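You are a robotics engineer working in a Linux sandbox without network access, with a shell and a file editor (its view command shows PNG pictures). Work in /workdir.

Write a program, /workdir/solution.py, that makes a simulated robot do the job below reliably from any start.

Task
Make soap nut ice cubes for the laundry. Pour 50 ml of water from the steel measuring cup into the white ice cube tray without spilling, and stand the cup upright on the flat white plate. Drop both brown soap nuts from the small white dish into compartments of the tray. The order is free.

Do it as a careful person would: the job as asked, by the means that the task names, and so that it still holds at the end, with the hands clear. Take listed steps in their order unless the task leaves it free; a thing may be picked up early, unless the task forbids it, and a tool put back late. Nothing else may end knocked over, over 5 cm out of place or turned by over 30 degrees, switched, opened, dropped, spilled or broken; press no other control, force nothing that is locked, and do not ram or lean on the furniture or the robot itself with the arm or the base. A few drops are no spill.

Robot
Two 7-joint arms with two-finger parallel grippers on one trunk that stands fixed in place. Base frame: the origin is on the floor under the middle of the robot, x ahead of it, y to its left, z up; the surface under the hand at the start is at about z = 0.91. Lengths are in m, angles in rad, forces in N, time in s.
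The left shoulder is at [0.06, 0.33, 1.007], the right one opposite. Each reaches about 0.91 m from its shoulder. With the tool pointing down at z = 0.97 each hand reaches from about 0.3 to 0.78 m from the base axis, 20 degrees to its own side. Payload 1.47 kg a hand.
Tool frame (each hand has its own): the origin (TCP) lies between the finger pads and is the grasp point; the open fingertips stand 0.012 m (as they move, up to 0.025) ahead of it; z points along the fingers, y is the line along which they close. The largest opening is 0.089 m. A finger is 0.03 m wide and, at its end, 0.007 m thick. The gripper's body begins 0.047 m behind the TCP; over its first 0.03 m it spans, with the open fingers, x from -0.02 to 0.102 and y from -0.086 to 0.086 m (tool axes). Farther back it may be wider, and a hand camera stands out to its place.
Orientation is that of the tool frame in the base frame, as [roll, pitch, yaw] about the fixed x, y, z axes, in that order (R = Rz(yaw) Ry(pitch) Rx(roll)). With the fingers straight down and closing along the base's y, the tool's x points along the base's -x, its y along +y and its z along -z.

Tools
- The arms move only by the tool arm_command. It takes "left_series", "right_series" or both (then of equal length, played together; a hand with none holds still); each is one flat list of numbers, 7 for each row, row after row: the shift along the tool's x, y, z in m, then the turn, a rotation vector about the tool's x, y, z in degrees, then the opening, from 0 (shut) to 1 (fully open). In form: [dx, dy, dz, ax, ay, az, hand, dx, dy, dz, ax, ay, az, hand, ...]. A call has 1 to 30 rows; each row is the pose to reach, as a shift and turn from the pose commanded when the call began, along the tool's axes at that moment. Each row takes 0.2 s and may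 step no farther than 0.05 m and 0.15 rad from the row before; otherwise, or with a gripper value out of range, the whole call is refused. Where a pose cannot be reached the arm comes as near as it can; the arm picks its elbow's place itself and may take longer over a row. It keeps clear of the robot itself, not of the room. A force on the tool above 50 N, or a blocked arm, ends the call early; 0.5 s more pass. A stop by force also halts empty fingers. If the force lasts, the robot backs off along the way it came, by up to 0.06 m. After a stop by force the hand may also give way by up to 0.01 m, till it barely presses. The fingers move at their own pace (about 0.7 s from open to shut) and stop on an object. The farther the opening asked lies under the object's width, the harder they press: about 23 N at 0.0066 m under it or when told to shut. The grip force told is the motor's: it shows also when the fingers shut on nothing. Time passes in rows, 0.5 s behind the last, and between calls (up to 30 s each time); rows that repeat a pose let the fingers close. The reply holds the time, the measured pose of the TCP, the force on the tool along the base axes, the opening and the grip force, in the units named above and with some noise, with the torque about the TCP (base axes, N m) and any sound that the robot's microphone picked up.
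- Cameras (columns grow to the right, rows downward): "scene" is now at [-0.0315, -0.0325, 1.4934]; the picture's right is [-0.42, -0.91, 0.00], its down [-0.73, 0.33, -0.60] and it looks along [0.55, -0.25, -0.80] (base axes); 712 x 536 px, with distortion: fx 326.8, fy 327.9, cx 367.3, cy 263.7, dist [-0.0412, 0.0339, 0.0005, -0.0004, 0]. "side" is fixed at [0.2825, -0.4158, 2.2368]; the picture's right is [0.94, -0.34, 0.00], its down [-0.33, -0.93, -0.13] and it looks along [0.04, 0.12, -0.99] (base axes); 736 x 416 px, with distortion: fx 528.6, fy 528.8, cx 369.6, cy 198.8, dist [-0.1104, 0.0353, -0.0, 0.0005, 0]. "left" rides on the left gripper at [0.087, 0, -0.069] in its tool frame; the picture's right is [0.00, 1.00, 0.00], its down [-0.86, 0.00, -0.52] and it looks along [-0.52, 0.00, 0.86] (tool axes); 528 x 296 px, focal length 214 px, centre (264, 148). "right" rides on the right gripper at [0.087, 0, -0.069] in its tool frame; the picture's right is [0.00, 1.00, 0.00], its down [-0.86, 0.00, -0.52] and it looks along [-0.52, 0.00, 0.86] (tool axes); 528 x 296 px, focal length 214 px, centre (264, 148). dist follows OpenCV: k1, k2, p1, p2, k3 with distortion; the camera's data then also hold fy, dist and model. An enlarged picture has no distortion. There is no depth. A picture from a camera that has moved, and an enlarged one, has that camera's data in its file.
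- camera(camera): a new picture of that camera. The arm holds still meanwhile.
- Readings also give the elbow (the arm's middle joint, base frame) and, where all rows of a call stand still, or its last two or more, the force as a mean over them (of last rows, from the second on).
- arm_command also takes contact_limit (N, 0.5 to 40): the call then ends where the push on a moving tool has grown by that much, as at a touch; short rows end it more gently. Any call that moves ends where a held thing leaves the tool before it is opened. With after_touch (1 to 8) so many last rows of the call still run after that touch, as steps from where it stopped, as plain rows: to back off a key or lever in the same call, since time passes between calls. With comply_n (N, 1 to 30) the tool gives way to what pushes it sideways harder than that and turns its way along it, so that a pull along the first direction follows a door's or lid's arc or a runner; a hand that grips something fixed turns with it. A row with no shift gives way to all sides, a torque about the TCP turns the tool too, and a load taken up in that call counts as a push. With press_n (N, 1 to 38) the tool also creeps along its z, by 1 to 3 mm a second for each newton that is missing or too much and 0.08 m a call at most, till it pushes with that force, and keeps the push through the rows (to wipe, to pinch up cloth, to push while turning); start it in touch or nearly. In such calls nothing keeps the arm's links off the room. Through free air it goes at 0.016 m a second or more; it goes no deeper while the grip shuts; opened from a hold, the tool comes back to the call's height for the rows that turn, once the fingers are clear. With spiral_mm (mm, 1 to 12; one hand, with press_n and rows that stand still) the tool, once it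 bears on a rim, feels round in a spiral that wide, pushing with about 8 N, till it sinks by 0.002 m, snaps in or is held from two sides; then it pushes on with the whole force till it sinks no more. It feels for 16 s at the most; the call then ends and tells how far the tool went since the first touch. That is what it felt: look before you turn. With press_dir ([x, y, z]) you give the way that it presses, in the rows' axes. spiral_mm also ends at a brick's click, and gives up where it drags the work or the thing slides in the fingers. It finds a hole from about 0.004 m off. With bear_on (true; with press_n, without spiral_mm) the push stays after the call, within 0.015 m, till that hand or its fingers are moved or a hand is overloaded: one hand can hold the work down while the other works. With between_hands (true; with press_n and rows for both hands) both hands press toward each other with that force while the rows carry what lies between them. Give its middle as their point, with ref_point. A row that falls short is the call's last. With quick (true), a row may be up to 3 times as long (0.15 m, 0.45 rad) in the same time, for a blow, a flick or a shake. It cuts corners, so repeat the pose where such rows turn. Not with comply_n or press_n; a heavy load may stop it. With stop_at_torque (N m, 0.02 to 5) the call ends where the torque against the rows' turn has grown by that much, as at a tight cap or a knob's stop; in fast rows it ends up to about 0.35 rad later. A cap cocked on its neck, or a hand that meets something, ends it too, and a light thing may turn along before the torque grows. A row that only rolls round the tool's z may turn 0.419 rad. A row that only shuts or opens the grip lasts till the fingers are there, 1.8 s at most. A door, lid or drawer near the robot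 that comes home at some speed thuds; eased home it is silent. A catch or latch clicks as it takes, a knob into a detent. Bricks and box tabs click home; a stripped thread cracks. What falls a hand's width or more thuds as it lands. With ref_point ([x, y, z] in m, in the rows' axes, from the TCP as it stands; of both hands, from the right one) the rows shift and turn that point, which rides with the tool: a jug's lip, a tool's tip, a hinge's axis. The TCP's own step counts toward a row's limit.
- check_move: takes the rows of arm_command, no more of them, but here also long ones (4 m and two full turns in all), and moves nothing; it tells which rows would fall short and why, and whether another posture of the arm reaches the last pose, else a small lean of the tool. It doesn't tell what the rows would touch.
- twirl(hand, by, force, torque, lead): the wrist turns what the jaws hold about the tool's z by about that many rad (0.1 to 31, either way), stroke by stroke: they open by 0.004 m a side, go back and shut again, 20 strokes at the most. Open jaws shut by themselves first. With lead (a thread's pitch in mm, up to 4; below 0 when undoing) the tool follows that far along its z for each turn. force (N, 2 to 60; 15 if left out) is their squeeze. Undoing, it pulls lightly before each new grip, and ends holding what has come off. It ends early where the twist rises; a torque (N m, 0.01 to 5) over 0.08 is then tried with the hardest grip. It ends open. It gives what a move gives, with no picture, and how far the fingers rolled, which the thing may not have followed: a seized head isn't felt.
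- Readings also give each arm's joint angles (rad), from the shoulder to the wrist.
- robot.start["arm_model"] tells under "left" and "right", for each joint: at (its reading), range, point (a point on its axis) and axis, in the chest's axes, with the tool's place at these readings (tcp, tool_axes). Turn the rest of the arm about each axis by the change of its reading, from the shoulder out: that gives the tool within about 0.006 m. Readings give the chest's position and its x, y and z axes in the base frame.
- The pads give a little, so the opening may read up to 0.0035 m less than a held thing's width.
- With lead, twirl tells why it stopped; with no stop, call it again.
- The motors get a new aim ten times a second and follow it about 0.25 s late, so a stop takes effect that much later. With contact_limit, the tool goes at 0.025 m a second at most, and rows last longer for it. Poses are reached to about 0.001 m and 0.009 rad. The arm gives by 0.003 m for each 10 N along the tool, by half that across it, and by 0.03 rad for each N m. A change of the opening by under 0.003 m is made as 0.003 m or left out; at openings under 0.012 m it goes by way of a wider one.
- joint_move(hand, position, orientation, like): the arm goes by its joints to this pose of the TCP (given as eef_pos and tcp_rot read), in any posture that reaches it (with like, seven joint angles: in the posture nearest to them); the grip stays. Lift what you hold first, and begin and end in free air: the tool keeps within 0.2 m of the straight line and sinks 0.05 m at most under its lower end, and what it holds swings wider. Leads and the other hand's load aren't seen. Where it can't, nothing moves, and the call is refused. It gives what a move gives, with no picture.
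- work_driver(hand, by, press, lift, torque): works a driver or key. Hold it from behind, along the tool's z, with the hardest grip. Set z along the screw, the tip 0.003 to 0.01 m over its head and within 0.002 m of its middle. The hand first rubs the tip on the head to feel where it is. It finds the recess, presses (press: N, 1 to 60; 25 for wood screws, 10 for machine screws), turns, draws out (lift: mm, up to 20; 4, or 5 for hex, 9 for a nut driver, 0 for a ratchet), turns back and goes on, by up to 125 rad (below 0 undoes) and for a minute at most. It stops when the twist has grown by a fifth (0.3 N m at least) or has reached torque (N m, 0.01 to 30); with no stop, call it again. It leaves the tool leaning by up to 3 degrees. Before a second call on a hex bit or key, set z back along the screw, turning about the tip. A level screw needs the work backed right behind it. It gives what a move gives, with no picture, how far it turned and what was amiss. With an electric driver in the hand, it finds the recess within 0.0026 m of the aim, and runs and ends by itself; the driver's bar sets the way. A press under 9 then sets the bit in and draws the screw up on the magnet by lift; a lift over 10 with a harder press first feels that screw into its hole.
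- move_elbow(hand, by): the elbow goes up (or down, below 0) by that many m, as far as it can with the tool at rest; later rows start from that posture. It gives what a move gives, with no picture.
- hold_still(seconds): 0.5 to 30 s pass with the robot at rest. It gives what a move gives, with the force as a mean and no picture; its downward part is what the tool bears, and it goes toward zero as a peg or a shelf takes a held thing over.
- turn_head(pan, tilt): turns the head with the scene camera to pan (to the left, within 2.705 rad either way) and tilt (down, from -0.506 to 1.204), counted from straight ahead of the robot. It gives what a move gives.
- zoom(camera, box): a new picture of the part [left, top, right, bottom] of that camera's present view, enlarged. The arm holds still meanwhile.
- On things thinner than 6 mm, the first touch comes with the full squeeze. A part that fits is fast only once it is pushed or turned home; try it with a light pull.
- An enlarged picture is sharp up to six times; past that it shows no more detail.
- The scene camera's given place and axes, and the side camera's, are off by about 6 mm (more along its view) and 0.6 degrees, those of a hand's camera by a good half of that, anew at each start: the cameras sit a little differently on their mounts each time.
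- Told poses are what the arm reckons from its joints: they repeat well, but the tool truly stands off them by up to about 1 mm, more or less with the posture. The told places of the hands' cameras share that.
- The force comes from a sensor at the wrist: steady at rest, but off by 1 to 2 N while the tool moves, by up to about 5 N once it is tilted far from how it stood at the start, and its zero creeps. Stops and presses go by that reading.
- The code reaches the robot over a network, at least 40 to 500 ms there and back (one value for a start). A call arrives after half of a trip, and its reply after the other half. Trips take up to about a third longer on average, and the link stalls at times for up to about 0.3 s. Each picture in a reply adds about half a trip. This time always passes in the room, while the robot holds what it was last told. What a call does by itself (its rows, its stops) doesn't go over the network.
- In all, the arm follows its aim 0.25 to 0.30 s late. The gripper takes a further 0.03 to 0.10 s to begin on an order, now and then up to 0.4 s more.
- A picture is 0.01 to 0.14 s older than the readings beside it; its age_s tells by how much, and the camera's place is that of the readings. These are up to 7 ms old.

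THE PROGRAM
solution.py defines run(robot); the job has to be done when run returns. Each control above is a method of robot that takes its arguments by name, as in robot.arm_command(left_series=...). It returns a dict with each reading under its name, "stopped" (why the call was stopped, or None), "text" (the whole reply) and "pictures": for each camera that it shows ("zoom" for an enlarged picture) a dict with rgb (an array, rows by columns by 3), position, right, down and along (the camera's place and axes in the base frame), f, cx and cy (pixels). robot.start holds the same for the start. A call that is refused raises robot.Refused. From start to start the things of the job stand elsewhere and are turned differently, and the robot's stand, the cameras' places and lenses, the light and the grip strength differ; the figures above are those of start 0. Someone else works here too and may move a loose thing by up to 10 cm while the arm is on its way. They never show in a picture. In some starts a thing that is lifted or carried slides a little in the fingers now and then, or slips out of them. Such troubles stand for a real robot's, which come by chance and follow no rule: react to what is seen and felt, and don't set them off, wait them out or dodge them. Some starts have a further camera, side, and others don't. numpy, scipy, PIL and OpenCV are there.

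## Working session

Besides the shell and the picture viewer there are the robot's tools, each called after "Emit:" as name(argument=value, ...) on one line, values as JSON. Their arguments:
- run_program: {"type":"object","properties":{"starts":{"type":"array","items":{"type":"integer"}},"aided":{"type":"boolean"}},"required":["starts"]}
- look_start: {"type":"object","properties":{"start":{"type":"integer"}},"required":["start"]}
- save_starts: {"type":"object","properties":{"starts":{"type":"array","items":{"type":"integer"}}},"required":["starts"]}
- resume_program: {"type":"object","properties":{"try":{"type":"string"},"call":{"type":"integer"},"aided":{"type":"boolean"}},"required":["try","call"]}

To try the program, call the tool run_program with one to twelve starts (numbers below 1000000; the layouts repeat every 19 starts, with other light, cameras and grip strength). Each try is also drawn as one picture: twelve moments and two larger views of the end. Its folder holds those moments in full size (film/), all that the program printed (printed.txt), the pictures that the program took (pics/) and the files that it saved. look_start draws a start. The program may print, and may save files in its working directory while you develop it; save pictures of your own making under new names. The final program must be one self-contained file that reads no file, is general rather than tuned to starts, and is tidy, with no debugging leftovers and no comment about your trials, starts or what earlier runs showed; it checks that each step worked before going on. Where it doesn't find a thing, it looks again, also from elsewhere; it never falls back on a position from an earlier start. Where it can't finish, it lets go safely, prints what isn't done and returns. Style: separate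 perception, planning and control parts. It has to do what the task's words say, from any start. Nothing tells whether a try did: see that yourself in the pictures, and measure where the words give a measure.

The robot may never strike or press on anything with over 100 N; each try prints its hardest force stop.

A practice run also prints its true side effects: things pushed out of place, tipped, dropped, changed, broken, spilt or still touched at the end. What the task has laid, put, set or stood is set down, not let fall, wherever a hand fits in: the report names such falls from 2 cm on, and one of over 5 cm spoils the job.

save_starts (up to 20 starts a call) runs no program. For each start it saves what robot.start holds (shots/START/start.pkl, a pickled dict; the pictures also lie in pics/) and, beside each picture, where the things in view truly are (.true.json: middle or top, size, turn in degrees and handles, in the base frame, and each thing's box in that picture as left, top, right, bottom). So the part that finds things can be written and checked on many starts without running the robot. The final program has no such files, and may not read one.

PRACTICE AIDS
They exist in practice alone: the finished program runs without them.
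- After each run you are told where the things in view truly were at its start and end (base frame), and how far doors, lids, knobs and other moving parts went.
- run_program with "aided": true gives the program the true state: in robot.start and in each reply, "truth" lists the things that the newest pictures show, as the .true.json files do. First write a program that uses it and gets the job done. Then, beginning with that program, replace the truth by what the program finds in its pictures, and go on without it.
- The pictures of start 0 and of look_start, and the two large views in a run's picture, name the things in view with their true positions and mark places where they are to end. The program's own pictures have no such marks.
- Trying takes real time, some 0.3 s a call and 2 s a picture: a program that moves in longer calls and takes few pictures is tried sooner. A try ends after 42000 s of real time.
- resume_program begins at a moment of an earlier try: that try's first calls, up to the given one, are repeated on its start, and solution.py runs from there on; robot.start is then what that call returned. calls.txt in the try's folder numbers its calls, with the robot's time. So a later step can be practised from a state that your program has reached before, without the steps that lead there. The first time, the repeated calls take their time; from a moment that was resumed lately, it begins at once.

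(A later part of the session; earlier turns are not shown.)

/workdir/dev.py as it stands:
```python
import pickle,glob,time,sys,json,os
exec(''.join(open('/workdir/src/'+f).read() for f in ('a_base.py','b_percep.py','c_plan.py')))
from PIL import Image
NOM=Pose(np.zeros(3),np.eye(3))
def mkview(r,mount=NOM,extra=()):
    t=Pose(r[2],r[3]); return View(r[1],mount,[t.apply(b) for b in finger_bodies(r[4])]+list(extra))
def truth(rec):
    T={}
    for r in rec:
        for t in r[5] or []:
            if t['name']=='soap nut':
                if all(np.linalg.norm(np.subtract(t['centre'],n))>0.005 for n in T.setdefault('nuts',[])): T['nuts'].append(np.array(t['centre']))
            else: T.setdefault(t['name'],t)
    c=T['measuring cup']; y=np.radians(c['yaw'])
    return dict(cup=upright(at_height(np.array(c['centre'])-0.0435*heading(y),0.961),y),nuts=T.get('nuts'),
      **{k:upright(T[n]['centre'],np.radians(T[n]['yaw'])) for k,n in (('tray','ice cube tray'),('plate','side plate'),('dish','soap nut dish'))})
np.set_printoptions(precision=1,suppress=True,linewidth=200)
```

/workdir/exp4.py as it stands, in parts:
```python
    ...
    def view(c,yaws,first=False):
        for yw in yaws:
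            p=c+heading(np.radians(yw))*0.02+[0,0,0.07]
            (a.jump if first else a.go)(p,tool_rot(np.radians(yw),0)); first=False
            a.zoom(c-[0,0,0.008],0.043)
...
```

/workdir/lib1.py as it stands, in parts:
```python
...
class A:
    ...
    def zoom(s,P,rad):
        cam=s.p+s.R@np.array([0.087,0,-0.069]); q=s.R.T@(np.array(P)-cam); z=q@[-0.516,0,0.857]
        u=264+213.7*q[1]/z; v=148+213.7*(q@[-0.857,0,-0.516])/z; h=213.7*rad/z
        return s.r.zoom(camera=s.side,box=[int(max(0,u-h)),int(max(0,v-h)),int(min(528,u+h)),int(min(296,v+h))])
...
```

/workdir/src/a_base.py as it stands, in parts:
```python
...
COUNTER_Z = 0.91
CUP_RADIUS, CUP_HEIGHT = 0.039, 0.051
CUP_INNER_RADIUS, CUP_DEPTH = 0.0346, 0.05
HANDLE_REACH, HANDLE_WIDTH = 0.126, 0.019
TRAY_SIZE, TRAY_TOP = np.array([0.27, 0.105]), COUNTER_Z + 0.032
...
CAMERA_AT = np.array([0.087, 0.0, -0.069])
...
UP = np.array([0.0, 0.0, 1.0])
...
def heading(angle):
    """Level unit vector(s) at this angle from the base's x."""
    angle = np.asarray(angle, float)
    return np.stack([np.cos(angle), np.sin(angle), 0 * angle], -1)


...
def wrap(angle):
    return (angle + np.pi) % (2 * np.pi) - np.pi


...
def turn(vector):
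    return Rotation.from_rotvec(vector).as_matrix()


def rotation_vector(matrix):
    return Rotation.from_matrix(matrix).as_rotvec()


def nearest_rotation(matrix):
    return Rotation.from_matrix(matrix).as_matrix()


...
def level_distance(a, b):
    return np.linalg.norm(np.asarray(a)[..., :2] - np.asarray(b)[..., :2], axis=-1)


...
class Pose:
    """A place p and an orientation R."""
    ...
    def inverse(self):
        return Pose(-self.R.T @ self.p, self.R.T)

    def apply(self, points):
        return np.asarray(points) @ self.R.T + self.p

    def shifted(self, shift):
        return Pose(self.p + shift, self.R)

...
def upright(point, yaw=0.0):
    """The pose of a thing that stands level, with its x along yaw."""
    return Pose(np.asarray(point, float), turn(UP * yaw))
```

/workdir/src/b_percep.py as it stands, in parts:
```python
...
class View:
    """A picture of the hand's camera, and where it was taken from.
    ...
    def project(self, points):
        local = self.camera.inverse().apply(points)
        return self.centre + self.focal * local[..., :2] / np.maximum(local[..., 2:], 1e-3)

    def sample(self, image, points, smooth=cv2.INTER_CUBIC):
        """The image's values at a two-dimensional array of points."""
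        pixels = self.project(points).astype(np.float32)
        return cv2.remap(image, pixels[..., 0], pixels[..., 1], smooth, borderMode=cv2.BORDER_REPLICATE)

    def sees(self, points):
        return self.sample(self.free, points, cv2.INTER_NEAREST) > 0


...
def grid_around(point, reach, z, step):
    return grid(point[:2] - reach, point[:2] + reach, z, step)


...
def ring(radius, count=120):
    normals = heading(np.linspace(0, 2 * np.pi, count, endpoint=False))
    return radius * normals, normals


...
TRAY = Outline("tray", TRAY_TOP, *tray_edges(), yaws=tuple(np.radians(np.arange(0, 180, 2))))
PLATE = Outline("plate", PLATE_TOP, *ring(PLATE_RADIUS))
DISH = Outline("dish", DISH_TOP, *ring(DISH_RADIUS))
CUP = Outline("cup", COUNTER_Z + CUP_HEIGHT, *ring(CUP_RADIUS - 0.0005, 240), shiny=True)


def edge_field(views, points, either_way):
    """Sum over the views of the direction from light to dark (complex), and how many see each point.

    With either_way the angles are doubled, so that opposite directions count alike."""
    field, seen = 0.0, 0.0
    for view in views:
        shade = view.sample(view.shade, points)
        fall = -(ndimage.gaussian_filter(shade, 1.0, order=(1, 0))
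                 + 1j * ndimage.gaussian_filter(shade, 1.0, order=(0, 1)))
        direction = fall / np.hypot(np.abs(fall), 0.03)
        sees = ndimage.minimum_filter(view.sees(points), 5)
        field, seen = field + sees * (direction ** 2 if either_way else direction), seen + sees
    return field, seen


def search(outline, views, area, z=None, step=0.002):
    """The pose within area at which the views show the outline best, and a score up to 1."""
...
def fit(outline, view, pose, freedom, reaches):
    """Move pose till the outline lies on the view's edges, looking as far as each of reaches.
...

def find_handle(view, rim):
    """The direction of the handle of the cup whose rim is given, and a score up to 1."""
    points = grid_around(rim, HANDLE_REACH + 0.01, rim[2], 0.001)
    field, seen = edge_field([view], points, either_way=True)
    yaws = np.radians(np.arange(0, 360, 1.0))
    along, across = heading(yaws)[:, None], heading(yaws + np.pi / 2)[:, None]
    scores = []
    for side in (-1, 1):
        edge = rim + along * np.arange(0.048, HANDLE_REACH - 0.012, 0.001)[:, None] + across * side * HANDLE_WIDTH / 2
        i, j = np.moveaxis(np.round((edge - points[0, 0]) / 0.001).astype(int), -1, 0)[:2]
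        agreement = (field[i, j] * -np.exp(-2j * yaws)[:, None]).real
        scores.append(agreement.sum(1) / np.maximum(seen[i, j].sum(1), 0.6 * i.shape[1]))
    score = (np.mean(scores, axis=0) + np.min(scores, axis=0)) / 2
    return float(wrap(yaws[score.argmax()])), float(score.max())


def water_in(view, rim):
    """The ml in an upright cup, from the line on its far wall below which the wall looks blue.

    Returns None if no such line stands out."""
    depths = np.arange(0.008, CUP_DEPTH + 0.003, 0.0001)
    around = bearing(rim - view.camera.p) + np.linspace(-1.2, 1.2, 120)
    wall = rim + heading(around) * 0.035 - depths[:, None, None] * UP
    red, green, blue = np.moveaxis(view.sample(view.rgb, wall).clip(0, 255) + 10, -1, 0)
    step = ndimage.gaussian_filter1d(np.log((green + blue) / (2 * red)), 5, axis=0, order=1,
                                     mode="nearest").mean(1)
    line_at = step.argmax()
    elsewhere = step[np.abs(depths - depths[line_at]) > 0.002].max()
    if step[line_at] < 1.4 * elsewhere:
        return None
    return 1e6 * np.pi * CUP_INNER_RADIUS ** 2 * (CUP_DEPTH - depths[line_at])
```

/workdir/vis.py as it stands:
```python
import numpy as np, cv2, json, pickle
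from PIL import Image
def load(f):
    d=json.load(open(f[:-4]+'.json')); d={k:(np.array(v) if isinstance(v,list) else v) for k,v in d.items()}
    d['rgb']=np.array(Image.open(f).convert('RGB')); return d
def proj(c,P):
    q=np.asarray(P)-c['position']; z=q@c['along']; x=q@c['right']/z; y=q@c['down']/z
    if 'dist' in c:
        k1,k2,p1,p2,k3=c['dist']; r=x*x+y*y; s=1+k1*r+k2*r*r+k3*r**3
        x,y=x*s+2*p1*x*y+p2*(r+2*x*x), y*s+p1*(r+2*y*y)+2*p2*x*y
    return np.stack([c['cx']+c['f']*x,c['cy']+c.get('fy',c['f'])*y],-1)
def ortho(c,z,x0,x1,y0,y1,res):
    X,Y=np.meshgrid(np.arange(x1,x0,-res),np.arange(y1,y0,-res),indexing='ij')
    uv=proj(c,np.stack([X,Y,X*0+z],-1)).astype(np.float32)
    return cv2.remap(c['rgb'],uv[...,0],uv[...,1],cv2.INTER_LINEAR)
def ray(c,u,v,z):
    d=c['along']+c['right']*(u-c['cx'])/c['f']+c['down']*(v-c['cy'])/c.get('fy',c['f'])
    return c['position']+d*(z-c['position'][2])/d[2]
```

```bash
cd /workdir; cat >> src/b_percep.py <<'E'


def blobs(mask, points, smallest, largest):
    """The middles of the connected parts of a mask over a grid, of an area within these bounds."""
    cell = (points[1, 0, 0] - points[0, 0, 0]) ** 2
    labels, count = ndimage.label(ndimage.binary_fill_holes(ndimage.binary_opening(mask, iterations=2)))
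    parts = [points[labels == k] for k in range(1, count + 1)]
    return [part for part in parts if smallest < len(part) * cell < largest]


def dark_spots(view, centre, inside, z):
    """The nuts at height z on a white thing; inside tells of points whether they lie over it."""
    points = grid_around(centre, TRAY_SIZE[0] / 2, z, 0.001)
    usable = inside(points) & view.sees(points)
    if not usable.any():
        return []
    red, _, blue = np.moveaxis(view.sample(view.rgb, points), -1, 0)
    white_red, white_blue = np.percentile(red[usable], 70), np.percentile(blue[usable], 70)
    red, blue = red / white_red, blue / white_blue
    nuts = []
    for part in blobs(usable & ((blue < 0.25) | (blue < 0.55 * red)), points, 1.0e-4, 9e-4):
        if len(part) < 480:
            nuts.append(part.mean(0))
        else:
            middle = part.mean(0)
            side = (part - middle) @ np.linalg.svd(part - middle, full_matrices=False)[2][0] > 0
            nuts += [part[side].mean(0), part[~side].mean(0)]
    return nuts
E
cat > /tmp/t2.py <<'E'
exec(open('/workdir/dev.py').read())
M={k:Pose(*v) for k,v in pickle.load(open('/tmp/mounts.pkl','rb')).items()}
def e(p,T): return np.r_[(p.p-T.p)[:2]*1000]
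for s,m in M.items():
    rec=pickle.load(open(f'runs/010_start{s}/rec.pkl','rb')); T=truth(rec); V=[mkview(r,m) for r in rec]
    print(s,end=' ')
    for o,k in ((TRAY,3),(TRAY,5),(DISH,4),(PLATE,2)):
        c=T[o.name].p[:2]; p,sc=search(o,[V[k]],(c-0.12,c+0.12)); p,seen,ag=fit(o,V[k],p,(0,1,5) if o is TRAY else (0,1),(0.004,0.002))
        print(o.name,f'{sc:.2f} {seen:.2f} {ag:.2f}',e(p,T[o.name]),round(np.degrees(wrap(2*(p.yaw-T[o.name].yaw))/2),1) if o is TRAY else '',end='|')
    c=T['cup'].p[:2]; p,sc=search(CUP,[V[6]],(c-0.12,c+0.12))
    p,seen,ag=fit(CUP,V[7],p,(0,1,2),(0.005,0.002,0.001,0.001)); y,hs=find_handle(V[6],p.p)
    d=T['dish'].p
    print(f'\n   cup {sc:.2f} {seen:.2f} {ag:.2f}',(p.p-T['cup'].p)*1000,'handle',round(np.degrees(wrap(y-T['cup'].yaw))),round(hs,2),'ml',np.round(water_in(V[7],p.p) or -1,1),
      'nuts',[[ (lambda dd:dd[np.linalg.norm(dd,axis=1).argmin()])((n-np.array(T['nuts']))[:,:2]*1000) for n in dark_spots(V[k],d,lambda P:level_distance(P,d)<0.062,0.923)] for k in (4,)][0], [len(dark_spots(V[k],d,lambda P:level_distance(P,d)<0.062,0.923)) for k in (0,2,3)])
E
python3 /tmp/t2.py | sed 's/array//g'
```

```text
0 tray 0.97 0.80 0.99 [-0.6 -1. ] 0.1|tray 0.93 0.75 0.99 [-0.7 -0.8] 0.0|dish 0.99 0.72 1.00 [ 0.1 -0.2] |plate 1.00 0.68 0.85 [-1.1  0.8] |
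   cup 0.66 1.00 0.92 [-1.2  1.7  4.9] handle 1 0.41 ml 96.3 nuts [([-0.5,  0.4]), ([-1.4,  0.2])] [2, 0, 2]
3 tray 0.98 0.83 0.99 [ 1.1 -1. ] -0.2|tray 0.94 0.73 0.96 [ 0.5 -0.9] -0.4|dish 0.99 0.73 1.00 [ 1.7 -0.9] |plate 1.00 0.57 0.88 [0.6 0.2] |
   cup 0.69 1.00 0.99 [1.4 2.8 4.6] handle 1 0.85 ml 101.5 nuts [([ 0.9, -0.3]), ([ 0.2, -0.8])] [2, 1, 2]
7 tray 0.97 0.79 0.98 [0.9 0.5] 0.5|tray 0.93 0.74 1.00 [0.5 0.4] 0.5|dish 0.99 0.72 1.00 [1.3 0.4] |plate 1.00 0.47 0.98 [0.4 1.6] |
   cup 0.67 1.00 1.00 [1.1 4.4 4.6] handle 0 0.54 ml 76.0 nuts [([0.6, 1.2]), ([-0.4,  0.7])] [2, 2, 1]
9 tray 0.98 0.82 0.99 [0.1 0.1] -0.3|tray 0.94 0.69 0.98 [-0.2  0.2] -0.6|dish 0.99 0.72 0.89 [0.7 0.5] |plate 0.99 0.77 0.78 [-1.5  1.5] |
   cup 0.68 1.00 0.95 [-2.   4.1  4.5] handle 0 0.78 ml 91.0 nuts [([0.1, 1. ]), ([-0.7,  0.6])] [2, 0, 2]
10 tray 0.97 0.84 0.99 [-0.5 -0. ] 0.5|tray 0.92 0.68 0.97 [-0.8 -0.2] 0.4|dish 0.98 0.73 0.99 [ 0.1 -0.2] |plate 0.76 0.32 1.00 [-0.8  0.1] |
   cup 0.56 1.00 0.98 [-2.1  4.   4.3] handle 0 0.28 ml 87.6 nuts [([-0.6,  0.7]), ([-1.3, -0.2])] [2, 2, 1]
14 tray 0.98 0.80 0.98 [ 1.1 -0.4] -0.3|tray 0.91 0.81 0.95 [ 0.4 -1.9] -0.5|dish 0.98 0.73 0.92 [ 1.9 -0.5] |plate 0.99 0.55 0.74 [0.9 1.2] |
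   cup 0.67 1.00 0.95 [-0.5  2.9  5.5] handle -1 0.72 ml 88.4 nuts [([ 0.2, -0.6]), ([0.2, 0.2])] [2, 2, 2]
17 tray 0.97 0.81 0.81 [0.7 0. ] -0.0|tray 0.93 0.69 0.95 [-0.6 -0.3] -0.4|dish 0.99 0.72 0.85 [1.1 0.2] |plate 0.99 0.58 0.64 [0.3 2.8] |
   cup 0.66 1.00 0.95 [1.3 2.9 5.5] handle 2 0.75 ml 74.1 nuts [([0.1, 0.7]), ([-0.5,  0.2])] [2, 1, 2]
23 tray 0.97 0.83 0.97 [ 0.3 -0.2] 0.5|tray 0.92 0.75 0.91 [-0.3  0.1] 0.2|dish 0.99 0.74 0.94 [ 1.1 -0.8] |plate 1.00 0.47 0.96 [0.  0.4] |
   cup 0.68 1.00 0.97 [-1.   2.9  4.4] handle -1 0.79 ml 82.4 nuts [([0.2, 0. ]), ([-0.8, -0.5])] [2, 2, 2]
```

```bash
cd /workdir; python3 - <<'E'
s=open('src/b_percep.py').read()
s=s.replace("*ring(CUP_RADIUS - 0.0005, 240)","*ring(CUP_RADIUS, 240)").replace("heading(around) * 0.035 -","heading(around) * 0.036 -")
s=s.replace("def edge_field(views, points, either_way):","def edge_field(views, points, either_way, faint=0.03):").replace("np.hypot(np.abs(fall), 0.03)","np.hypot(np.abs(fall), faint)").replace("either_way=True)","either_way=True, faint=0.012)")
open('src/b_percep.py','w').write(s)
s=open('src/a_base.py').read()
s=s.replace("CUP_RADIUS, CUP_HEIGHT = 0.039, 0.051","CUP_RADIUS, CUP_HEIGHT = 0.0397, 0.0517")
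open('src/a_base.py','w').write(s)
E
cat > /tmp/t3.py <<'E'
src=open('/workdir/dev.py').read(); exec(src)
from vis import load
exec(open('/workdir/src/b_percep.py').read().replace("return float(wrap(yaws[score.argmax()])), float(score.max())","return float(wrap(yaws[score.argmax()])), float(score.max()), score[np.abs(wrap(yaws-yaws[score.argmax()]))>0.4].max()"))
M={k:Pose(*v) for k,v in pickle.load(open('/tmp/mounts.pkl','rb')).items()}
for s,m in M.items():
    rec=pickle.load(open(f'runs/010_start{s}/rec.pkl','rb')); T=truth(rec); V=[mkview(r,m) for r in rec]
    c=T['cup'].p[:2]; p,sc=search(CUP,[V[6]],(c-0.12,c+0.12))
    p,seen,ag=fit(CUP,V[7],p,(0,1,2),(0.005,0.002,0.001,0.001)); y,hs,h2=find_handle(V[6],p.p)
    p6,_,ag6=fit(CUP,V[6],p,(0,1,2),(0.005,0.002,0.002))
    print(f'{s} cup {sc:.2f} {seen:.2f} {ag:.2f}',(p.p-T['cup'].p)*1000,(p6.p-T['cup'].p)*1000,round(ag6,2),'handle',round(np.degrees(wrap(y-T['cup'].yaw))),round(hs,2),round(h2,2),'ml',np.round(water_in(V[7],p.p) or -1,1))
W={9:(159,115),28:(152,101),47:(149,99),66:(165,110),85:(149,96),104:(140,102)}
D=[]
for n in W:
    fs=sorted(glob.glob(f'runs/009_start{n}/pics/*zoom.png'))
    for k in (0,1,2,5,6):
        v=View(load(fs[k]),NOM); c0=np.array([0.3789,-0.24,0.961]) if k<3 else np.array([0.645,-0.42,0.979])
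        p,seen,ag=fit(CUP,v,upright(c0),(0,1,2),(0.012,0.005,0.002,0.001,0.001))
        D.append((k,water_in(v,p.p) or np.nan,W[n][k>3]-68,ag))
D=np.array(D); print((D[:,1]-D[:,2]).reshape(6,5).T); s=(D[:,0]!=2)&np.isfinite(D[:,1]); print(np.polyfit(D[s,1],D[s,2],1).round(3).tolist(), D[:,3].min())
def rem(t,r,H):
    x=np.linspace(-r,r,2001); return 1e6*np.trapezoid(2*np.sqrt(np.maximum(r*r-x*x,0))*np.clip(H-(r-x)*np.tan(t),0,None),x)
for r,H in ((0.0346,0.05),(0.034,0.0515),(0.035,0.05)): print(r,H,np.array([rem(np.radians(a),r,H) for a in (52,54,58,60,62)]),'meas 47 42 33.5 31 28')
E
PYTHONPATH=. python3 /tmp/t3.py
```

```text
Traceback (most recent call last):
  File "/tmp/t3.py", line 1, in <module>
    src=open('/workdir/dev.py').read(); exec(src)
                                        ~~~~^^^^^
  File "<string>", line 2, in <module>
  File "<string>", line 10, in <module>
ModuleNotFoundError: No module named 'cv2'
```

```bash
cd /workdir; sed -i '1s/.*/import pickle,glob,time,sys,json,os; sys.path.insert(0,"\/workdir")/' dev.py; python3 /tmp/t3.py
```

```text
0 cup 0.79 1.00 0.91 [-1.3 -2.   0.8] [-1.2 -2.1  0.7] 0.94 handle 1 0.56 0.23 ml 93.6
3 cup 0.69 1.00 0.99 [ 1.4 -1.   0.6] [ 0.9 -0.1  1.2] 0.93 handle 1 0.95 0.16 ml 99.3
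7 cup 0.68 1.00 1.00 [1.1 0.7 0.5] [1.  0.7 0.9] 0.85 handle 0 0.79 0.32 ml 73.0
9 cup 0.77 1.00 0.98 [-2.1  0.4  0.5] [-2.2  0.6  0.7] 1.0 handle 0 0.92 0.27 ml 88.4
10 cup 0.55 1.00 0.98 [-2.2  0.4  0.5] [-2.4  0.5  1. ] 0.92 handle -139 0.33 0.32 ml 84.6
14 cup 0.79 1.00 0.94 [-0.5 -0.9  1.5] [-0.6 -1.1  1.3] 0.96 handle -1 0.88 0.24 ml 85.4
17 cup 0.80 1.00 0.95 [ 1.3 -0.8  1.5] [ 1.4 -0.4  1.9] 0.9 handle 2 0.9 0.21 ml 71.1
23 cup 0.67 1.00 0.96 [-1.1 -0.9  0.4] [-1.2 -4.3 -5.5] 0.73 handle -1 0.92 0.34 ml 79.7
[[-3.7 -3.1 -2.  -3.  -1.6 -2.8]
 [-3.  -2.4 -1.6 -2.2 -0.5 -2.4]
 [-1.9 -0.5 -0.9  0.8  1.4 -0.9]
 [-5.6 -3.3 -4.7 -4.  -2.4 -4.3]
 [-4.9 -3.3 -4.3 -2.9 -2.8 -6.2]]
[0.971, 4.839] 0.9166666666666666
0.0346 0.05 [47.  42.6 34.7 31.1 27.8] meas 47 42 33.5 31 28
0.034 0.0515 [49.7 45.1 36.8 33.  29.5] meas 47 42 33.5 31 28
0.035 0.05 [47.3 42.9 35.  31.3 27.9] meas 47 42 33.5 31 28
```

```bash
cd /workdir; python3 - <<'E'
s=open('src/b_percep.py').read()
a=s.index("def find_handle"); b=s.index("def water_in")
s=s[:a]+'''def find_handle(views, rim):
    """The direction of the handle of the cup with this rim, and its lead over any other direction."""
    points = grid_around(rim, HANDLE_REACH + 0.01, rim[2], 0.001)
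    field, seen = edge_field(views, points, either_way=True, faint=0.012)
    yaws = np.radians(np.arange(360))
    middle = rim + heading(yaws)[:, None] * np.arange(0.046, HANDLE_REACH - 0.012, 0.001)[:, None]
    sides = []
    for side in (-1, 1):
        edge = middle + heading(yaws + side * np.pi / 2)[:, None] * HANDLE_WIDTH / 2
        i, j, _ = np.moveaxis(np.round((edge - points[0, 0]) / 0.001).astype(int), -1, 0)
        agreement = (field[i, j] * -np.exp(-2j * yaws)[:, None]).real
        sides.append(agreement.sum(1) / np.maximum(seen[i, j].sum(1), 0.6 * i.shape[1]))
    score = np.min(sides, axis=0)
    best = yaws[score.argmax()]
    return float(wrap(best)), float(score.max() - score[np.abs(wrap(yaws - best)) > 0.4].max())


def find_held_cup(view, expected):
    """The pose of the cup in the fingers, where it may have slid down and tipped, or None."""
    fits = [fit(CUP, view, expected.shifted(-slide * UP), (0, 1, 2, 4), (0.004, 0.002, 0.001, 0.0007))
            for slide in np.arange(0.0, 0.036, 0.006)]
    pose, seen, agreeing = max(fits, key=lambda found: found[1] * found[2])
    return pose if seen > 0.4 and agreeing > 0.6 else None


'''+s[b:]
s=s.replace("(CUP_DEPTH - depths[line_at])","(CUP_DEPTH - depths[line_at] + 0.0008)").replace('''    Returns None if no such line stands out."""''','''    That line lies 0.8 mm under the surface. Returns None if no such line stands out."""''')
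open('src/b_percep.py','w').write(s)
E
cat > /tmp/t4.py <<'E'
exec(open('/workdir/dev.py').read())
from vis import load
CAM=Pose(CAMERA_AT,nearest_rotation(np.array([[0.0, 1.0, 0.0], [-0.857, 0.0, -0.516], [-0.516, 0.0, 0.857]]).T))
ims=[]
for n in (9,28,47,66,85,104):
    for f in (sorted(glob.glob(f'runs/009_start{n}/pics/*zoom.png'))[3],sorted(glob.glob(f'runs/009_start{n}/pics/*right.png'))[-1]):
        v=View(load(f),NOM); tool=v.told*CAM.inverse(); ex=upright(tool.p+0.014*UP,tool.yaw)
        t0=time.time()
        fits=[fit(CUP, v, ex.shifted(-slide * UP), (0, 1, 2, 4), (0.004, 0.002, 0.001, 0.0007)) for slide in np.arange(0.0, 0.036, 0.006)]
        p,se,ag=max(fits,key=lambda f:f[1]*f[2]); r=ex.inverse()*p
        print(n,f[-12:],r.p*1000,np.degrees(rotation_vector(r.R))[1].round(1),round(se,2),[round(x[2],2) for x in fits],round(time.time()-t0,1))
        im=v.rgb.astype(np.uint8).copy()
        for u in v.project(p.apply(CUP.points[::4])): cv2.circle(im,tuple(np.round(u).astype(int)),1,(0,255,0),-1)
        ims.append(im[:,64:464])
Image.fromarray(np.vstack([np.hstack(ims[i:i+4]) for i in (0,4,8)])).save('v/a.png')
E
python3 /tmp/t4.py
```

```text
9 014_zoom.png [ 0.8 -0.3 -3.1] 0.2 0.72 [0.97, 0.95, 0.79, 0.59, 0.57, 0.61] 0.1
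9 35_right.png [ 1.1 -0.6 -8.6] -16.7 0.95 [0.75, 0.75, 0.69, 0.66, 0.69, 0.57] 0.2
28 014_zoom.png [-0.6 -0.9 -3.3] 1.1 0.7 [0.96, 0.95, 0.83, 0.66, 0.54, 0.63] 0.1
28 35_right.png [  0.5  -1.1 -10.6] -16.2 1.0 [0.8, 0.79, 0.63, 0.65, 0.65, 0.63] 0.1
47 015_zoom.png [  1.1   0.6 -35.4] 8.5 1.0 [0.89, 0.78, 0.71, 0.57, 0.55, 0.65] 0.2
47 37_right.png [1.7 0.6 1.6] -1.3 0.7 [0.78, 0.81, 0.63, 0.6, 0.48, 0.54] 0.2
66 014_zoom.png [ -0.2  -0.3 -32.3] 0.5 1.0 [0.91, 0.92, 0.73, 0.57, 0.98, 0.98] 0.1
66 35_right.png [ 3.5 -0.3  2.9] 0.7 0.7 [0.93, 0.62, 0.61, 0.68, 0.62, 0.64] 0.1
85 014_zoom.png [ -1.3   1.3 -17.8] -10.7 1.0 [0.68, 0.66, 0.64, 0.48, 0.5, 0.49] 0.2
85 35_right.png [ -2.5   2.4 -31. ] -10.1 1.0 [0.54, 0.58, 0.63, 0.52, 0.64, 0.71] 0.1
104 014_zoom.png [  0.4  -0.8 -38.5] -0.4 1.0 [0.92, 0.76, 0.67, 0.6, 0.64, 0.9] 0.1
104 35_right.png [  2.7   0.5 -30.3] 3.9 1.0 [0.62, 0.67, 0.65, 0.57, 0.58, 0.59] 0.2
```

View /workdir/v/a.png

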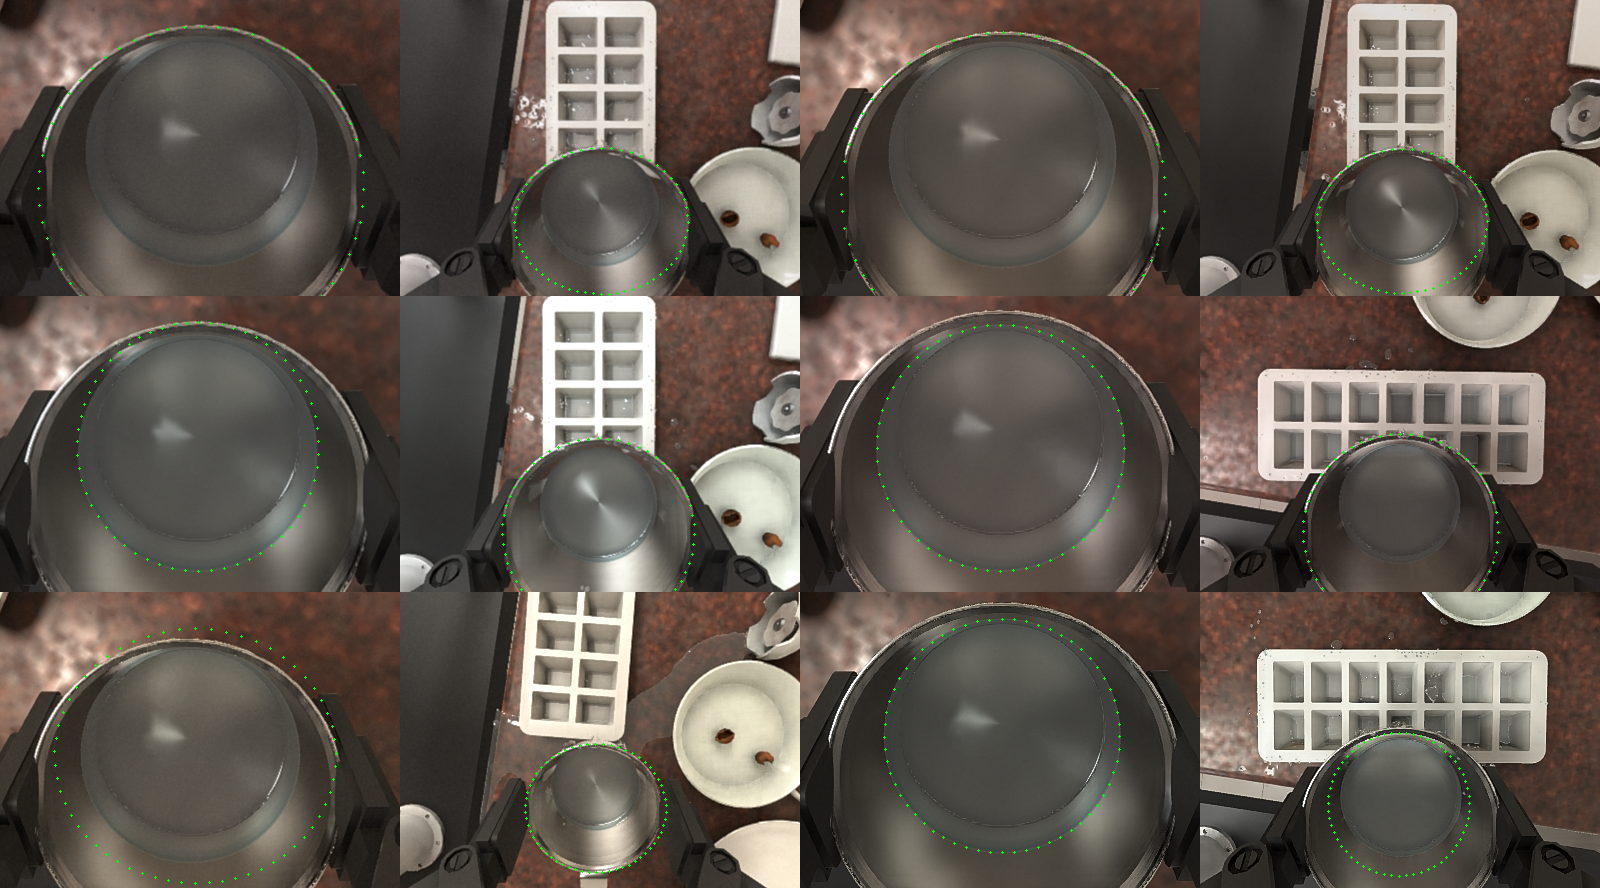

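```bash
cd /workdir; python3 - <<'E'
s=open('src/b_percep.py').read()
a=s.index("def find_held_cup"); b=s.index("def water_in")
s=s[:a]+'''def bright_lines(view, width):
    """How much each pixel, from 0 to 1, lies on a bright line of about this width in pixels."""
    across, down, mixed = (ndimage.gaussian_filter(view.shade, width, order=order) * width ** 2
                           for order in ((0, 2), (2, 0), (1, 1)))
    bend = np.hypot((across - down) / 2, mixed) - (across + down) / 2
    return (view.free * np.tanh(np.maximum(bend, 0) / 0.08)).astype(np.float32)


def find_held_cup(view, grasped):
    """The pose of the cup, which may have slid and tipped between the fingers, and a score up to 1.

    grasped is the pose that it would have if it hadn't; its y is the line of the fingers."""
    lines = bright_lines(view, 1.3)
    best, score = grasped, 0.0
    for blur, shift_step, tip_step, spans in ((1.5, 0.001, 0.03, (12, 2, 20, 9)),
                                              (0.5, 0.0002, 0.005, (8, 4, 10, 8))):
        image = cv2.GaussianBlur(lines, (0, 0), blur)
        middle = best if score else grasped.shifted(-0.016 * grasped.R[:, 2])
        shifts = np.array(list(product(*(range(-n, n + 1) for n in spans[:3])))) * shift_step @ middle.R.T
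        score = 0.0
        for tip in np.arange(-spans[3], spans[3] + 1) * tip_step:
            pose = Pose(middle.p, middle.R @ turn([0, tip, 0]))
            points = pose.apply(CUP.points[::3]) + shifts[:, None]
            scores = view.sample(image, points, cv2.INTER_LINEAR).mean(1)
            if scores.max() > score:
                best, score = pose.shifted(shifts[scores.argmax()]), float(scores.max())
    return best, score


'''+s[b:]
open('src/b_percep.py','w').write(s)
s=open('/tmp/t4.py').read()
a=s.index("        fits="); b=s.index("        im=")
s=s[:a]+'''        p,sc=find_held_cup(v,ex); r=ex.inverse()*p
        p2,se,ag=fit(CUP,v,p,(0,1,2,4),(0.001,0.001)); r2=ex.inverse()*p2
        print(n,f[-12:],r.p*1000,np.degrees(rotation_vector(r.R))[1].round(1),round(sc,2),'|',r2.p*1000,np.degrees(rotation_vector(r2.R))[1].round(1),round(ag,2),round(time.time()-t0,1))
'''+s[b:].replace("Image.fromarray(np.vstack([np.hstack(ims[i:i+4]) for i in (0,4,8)]))","Image.fromarray(np.vstack([np.hstack(ims[i:i+4]) for i in (0,4,8)])).resize((1200,666))")
open('/tmp/t4.py','w').write(s)
E
python3 /tmp/t4.py
```

```text
9 014_zoom.png [ 0.8 -0.4 -3.2] 0.3 0.57 | [ 0.9 -0.4 -3.1] 0.3 0.97 0.5
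9 35_right.png [ 0.4 -0.2 -6.7] -10.3 0.49 | [ 0.2 -0.3 -5.5] -11.7 0.66 0.6
28 014_zoom.png [-0.6 -0.8 -3.2] 0.9 0.55 | [-0.6 -0.9 -3.2] 0.9 0.96 0.5
28 35_right.png [-0.4 -1.  -9. ] -7.7 0.51 | [-0.5 -1.  -8.3] -8.6 0.61 0.5
47 015_zoom.png [0.8 0.6 3. ] 1.4 0.52 | [0.7 0.6 3. ] -0.7 0.87 0.5
47 37_right.png [ 2.4  0.6 -3. ] -8.9 0.45 | [ 2.1  0.5 -1.8] -8.5 0.6 0.5
66 014_zoom.png [3.8 1.  0. ] 7.4 0.45 | [3.7 0.9 0.1] 6.9 0.71 0.5
66 35_right.png [ 3.6  0.6 -1.2] 0.0 0.47 | [ 3.1  0.9 -1.1] -1.1 0.65 0.5
85 014_zoom.png [-4.2  2.2 -8.9] 14.3 0.43 | [-4.1  2.2 -8.8] 15.6 0.72 0.5
85 35_right.png [ -1.9   1.6 -35.4] -8.9 0.56 | [ -2.1   1.4 -35.6] -9.4 0.67 0.5
104 014_zoom.png [ 5.8 -1.  -1.1] 12.3 0.44 | [ 5.9 -1.  -1.3] 14.1 0.5 0.5
104 35_right.png [ 5.4 -0.6 -0.8] 5.7 0.49 | [ 4.6 -0.7  1.2] -3.4 0.62 0.5
```

```bash
cd /workdir; cat > /tmp/t5.py <<'E'
exec(open('/workdir/dev.py').read())
from vis import load
CAM=Pose(CAMERA_AT,nearest_rotation(np.array([[0.0, 1.0, 0.0], [-0.857, 0.0, -0.516], [-0.516, 0.0, 0.857]]).T))
np.set_printoptions(precision=0)
for n in (9,28,47,66,85,104):
    for f in (sorted(glob.glob(f'runs/009_start{n}/pics/*zoom.png'))[3],sorted(glob.glob(f'runs/009_start{n}/pics/*right.png'))[-1]):
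        v=View(load(f),NOM); tool=v.told*CAM.inverse(); ex=upright(tool.p+0.014*UP,tool.yaw)
        img=cv2.GaussianBlur(bright_lines(v,1.3 if 'zoom' in f else 0.8),(0,0),0.8)
        Z=np.arange(0.008,-0.042,-0.0005); out=[]
        sh=np.array(list(product(np.arange(-0.012,0.0121,0.0004),np.arange(-0.003,0.0031,0.0004),[0])))
        for z in Z:
            P=ex.apply(CUP.points[::3]+(sh+[0,0,z])[:,None]); 
            sc=v.sample(img,P,cv2.INTER_LINEAR).sum(1)/np.maximum(v.sees(P).sum(1),50); out.append((sc.max(),*sh[sc.argmax()]))
        out=np.array(out); k=out[:,0].argmax()
        print(n,f[-9:-4],round(Z[k]*1000,1),(out[k,1:3]*1000),out[:,0].reshape(-1,5).max(1)*100)
E
python3 /tmp/t5.py
```

```text
9 _zoom -3.0 [ 1. -0.] [41. 43. 42. 53. 71. 55. 52. 46. 39. 33. 28. 26. 23. 22. 23. 28. 26. 25. 25. 34.]
9 right -4.5 [-0. -1.] [38. 40. 45. 45. 47. 48. 42. 36. 35. 36. 32. 28. 26. 24. 23. 22. 22. 22. 22. 22.]
28 _zoom -3.0 [-1. -1.] [38. 44. 45. 50. 68. 56. 54. 50. 40. 33. 28. 26. 23. 22. 22. 28. 29. 28. 25. 25.]
28 right -4.0 [-1. -1.] [37. 38. 39. 41. 51. 50. 46. 45. 39. 33. 34. 31. 27. 24. 22. 22. 22. 23. 25. 25.]
47 _zoom 3.0 [1. 1.] [47. 69. 70. 53. 53. 42. 35. 35. 29. 27. 25. 23. 21. 26. 26. 24. 24. 30. 34. 23.]
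47 right 2.5 [2. 1.] [39. 47. 52. 46. 41. 36. 32. 29. 25. 23. 22. 21. 19. 18. 18. 18. 19. 21. 21. 22.]
66 _zoom 3.5 [ 3. -0.] [47. 69. 65. 54. 53. 40. 33. 29. 27. 23. 21. 23. 26. 25. 23. 32. 37. 21. 20. 22.]
66 right 3.0 [ 4. -0.] [44. 58. 59. 53. 54. 44. 36. 35. 30. 27. 25. 22. 21. 21. 21. 21. 22. 24. 25. 25.]
85 _zoom -6.5 [-4.  3.] [35. 38. 43. 45. 45. 55. 55. 54. 52. 45. 38. 37. 34. 34. 33. 30. 28. 28. 29. 32.]
85 right -39.5 [-3.  3.] [32. 30. 31. 31. 28. 29. 29. 29. 28. 28. 27. 27. 28. 28. 29. 32. 34. 39. 53. 53.]
104 _zoom 4.5 [ 4. -1.] [53. 69. 61. 57. 48. 39. 32. 29. 26. 24. 22. 20. 20. 26. 26. 26. 24. 24. 38. 35.]
104 right 5.5 [ 4. -1.] [55. 60. 56. 57. 47. 39. 35. 33. 30. 26. 24. 24. 23. 22. 22. 24. 26. 28. 28. 30.]
```

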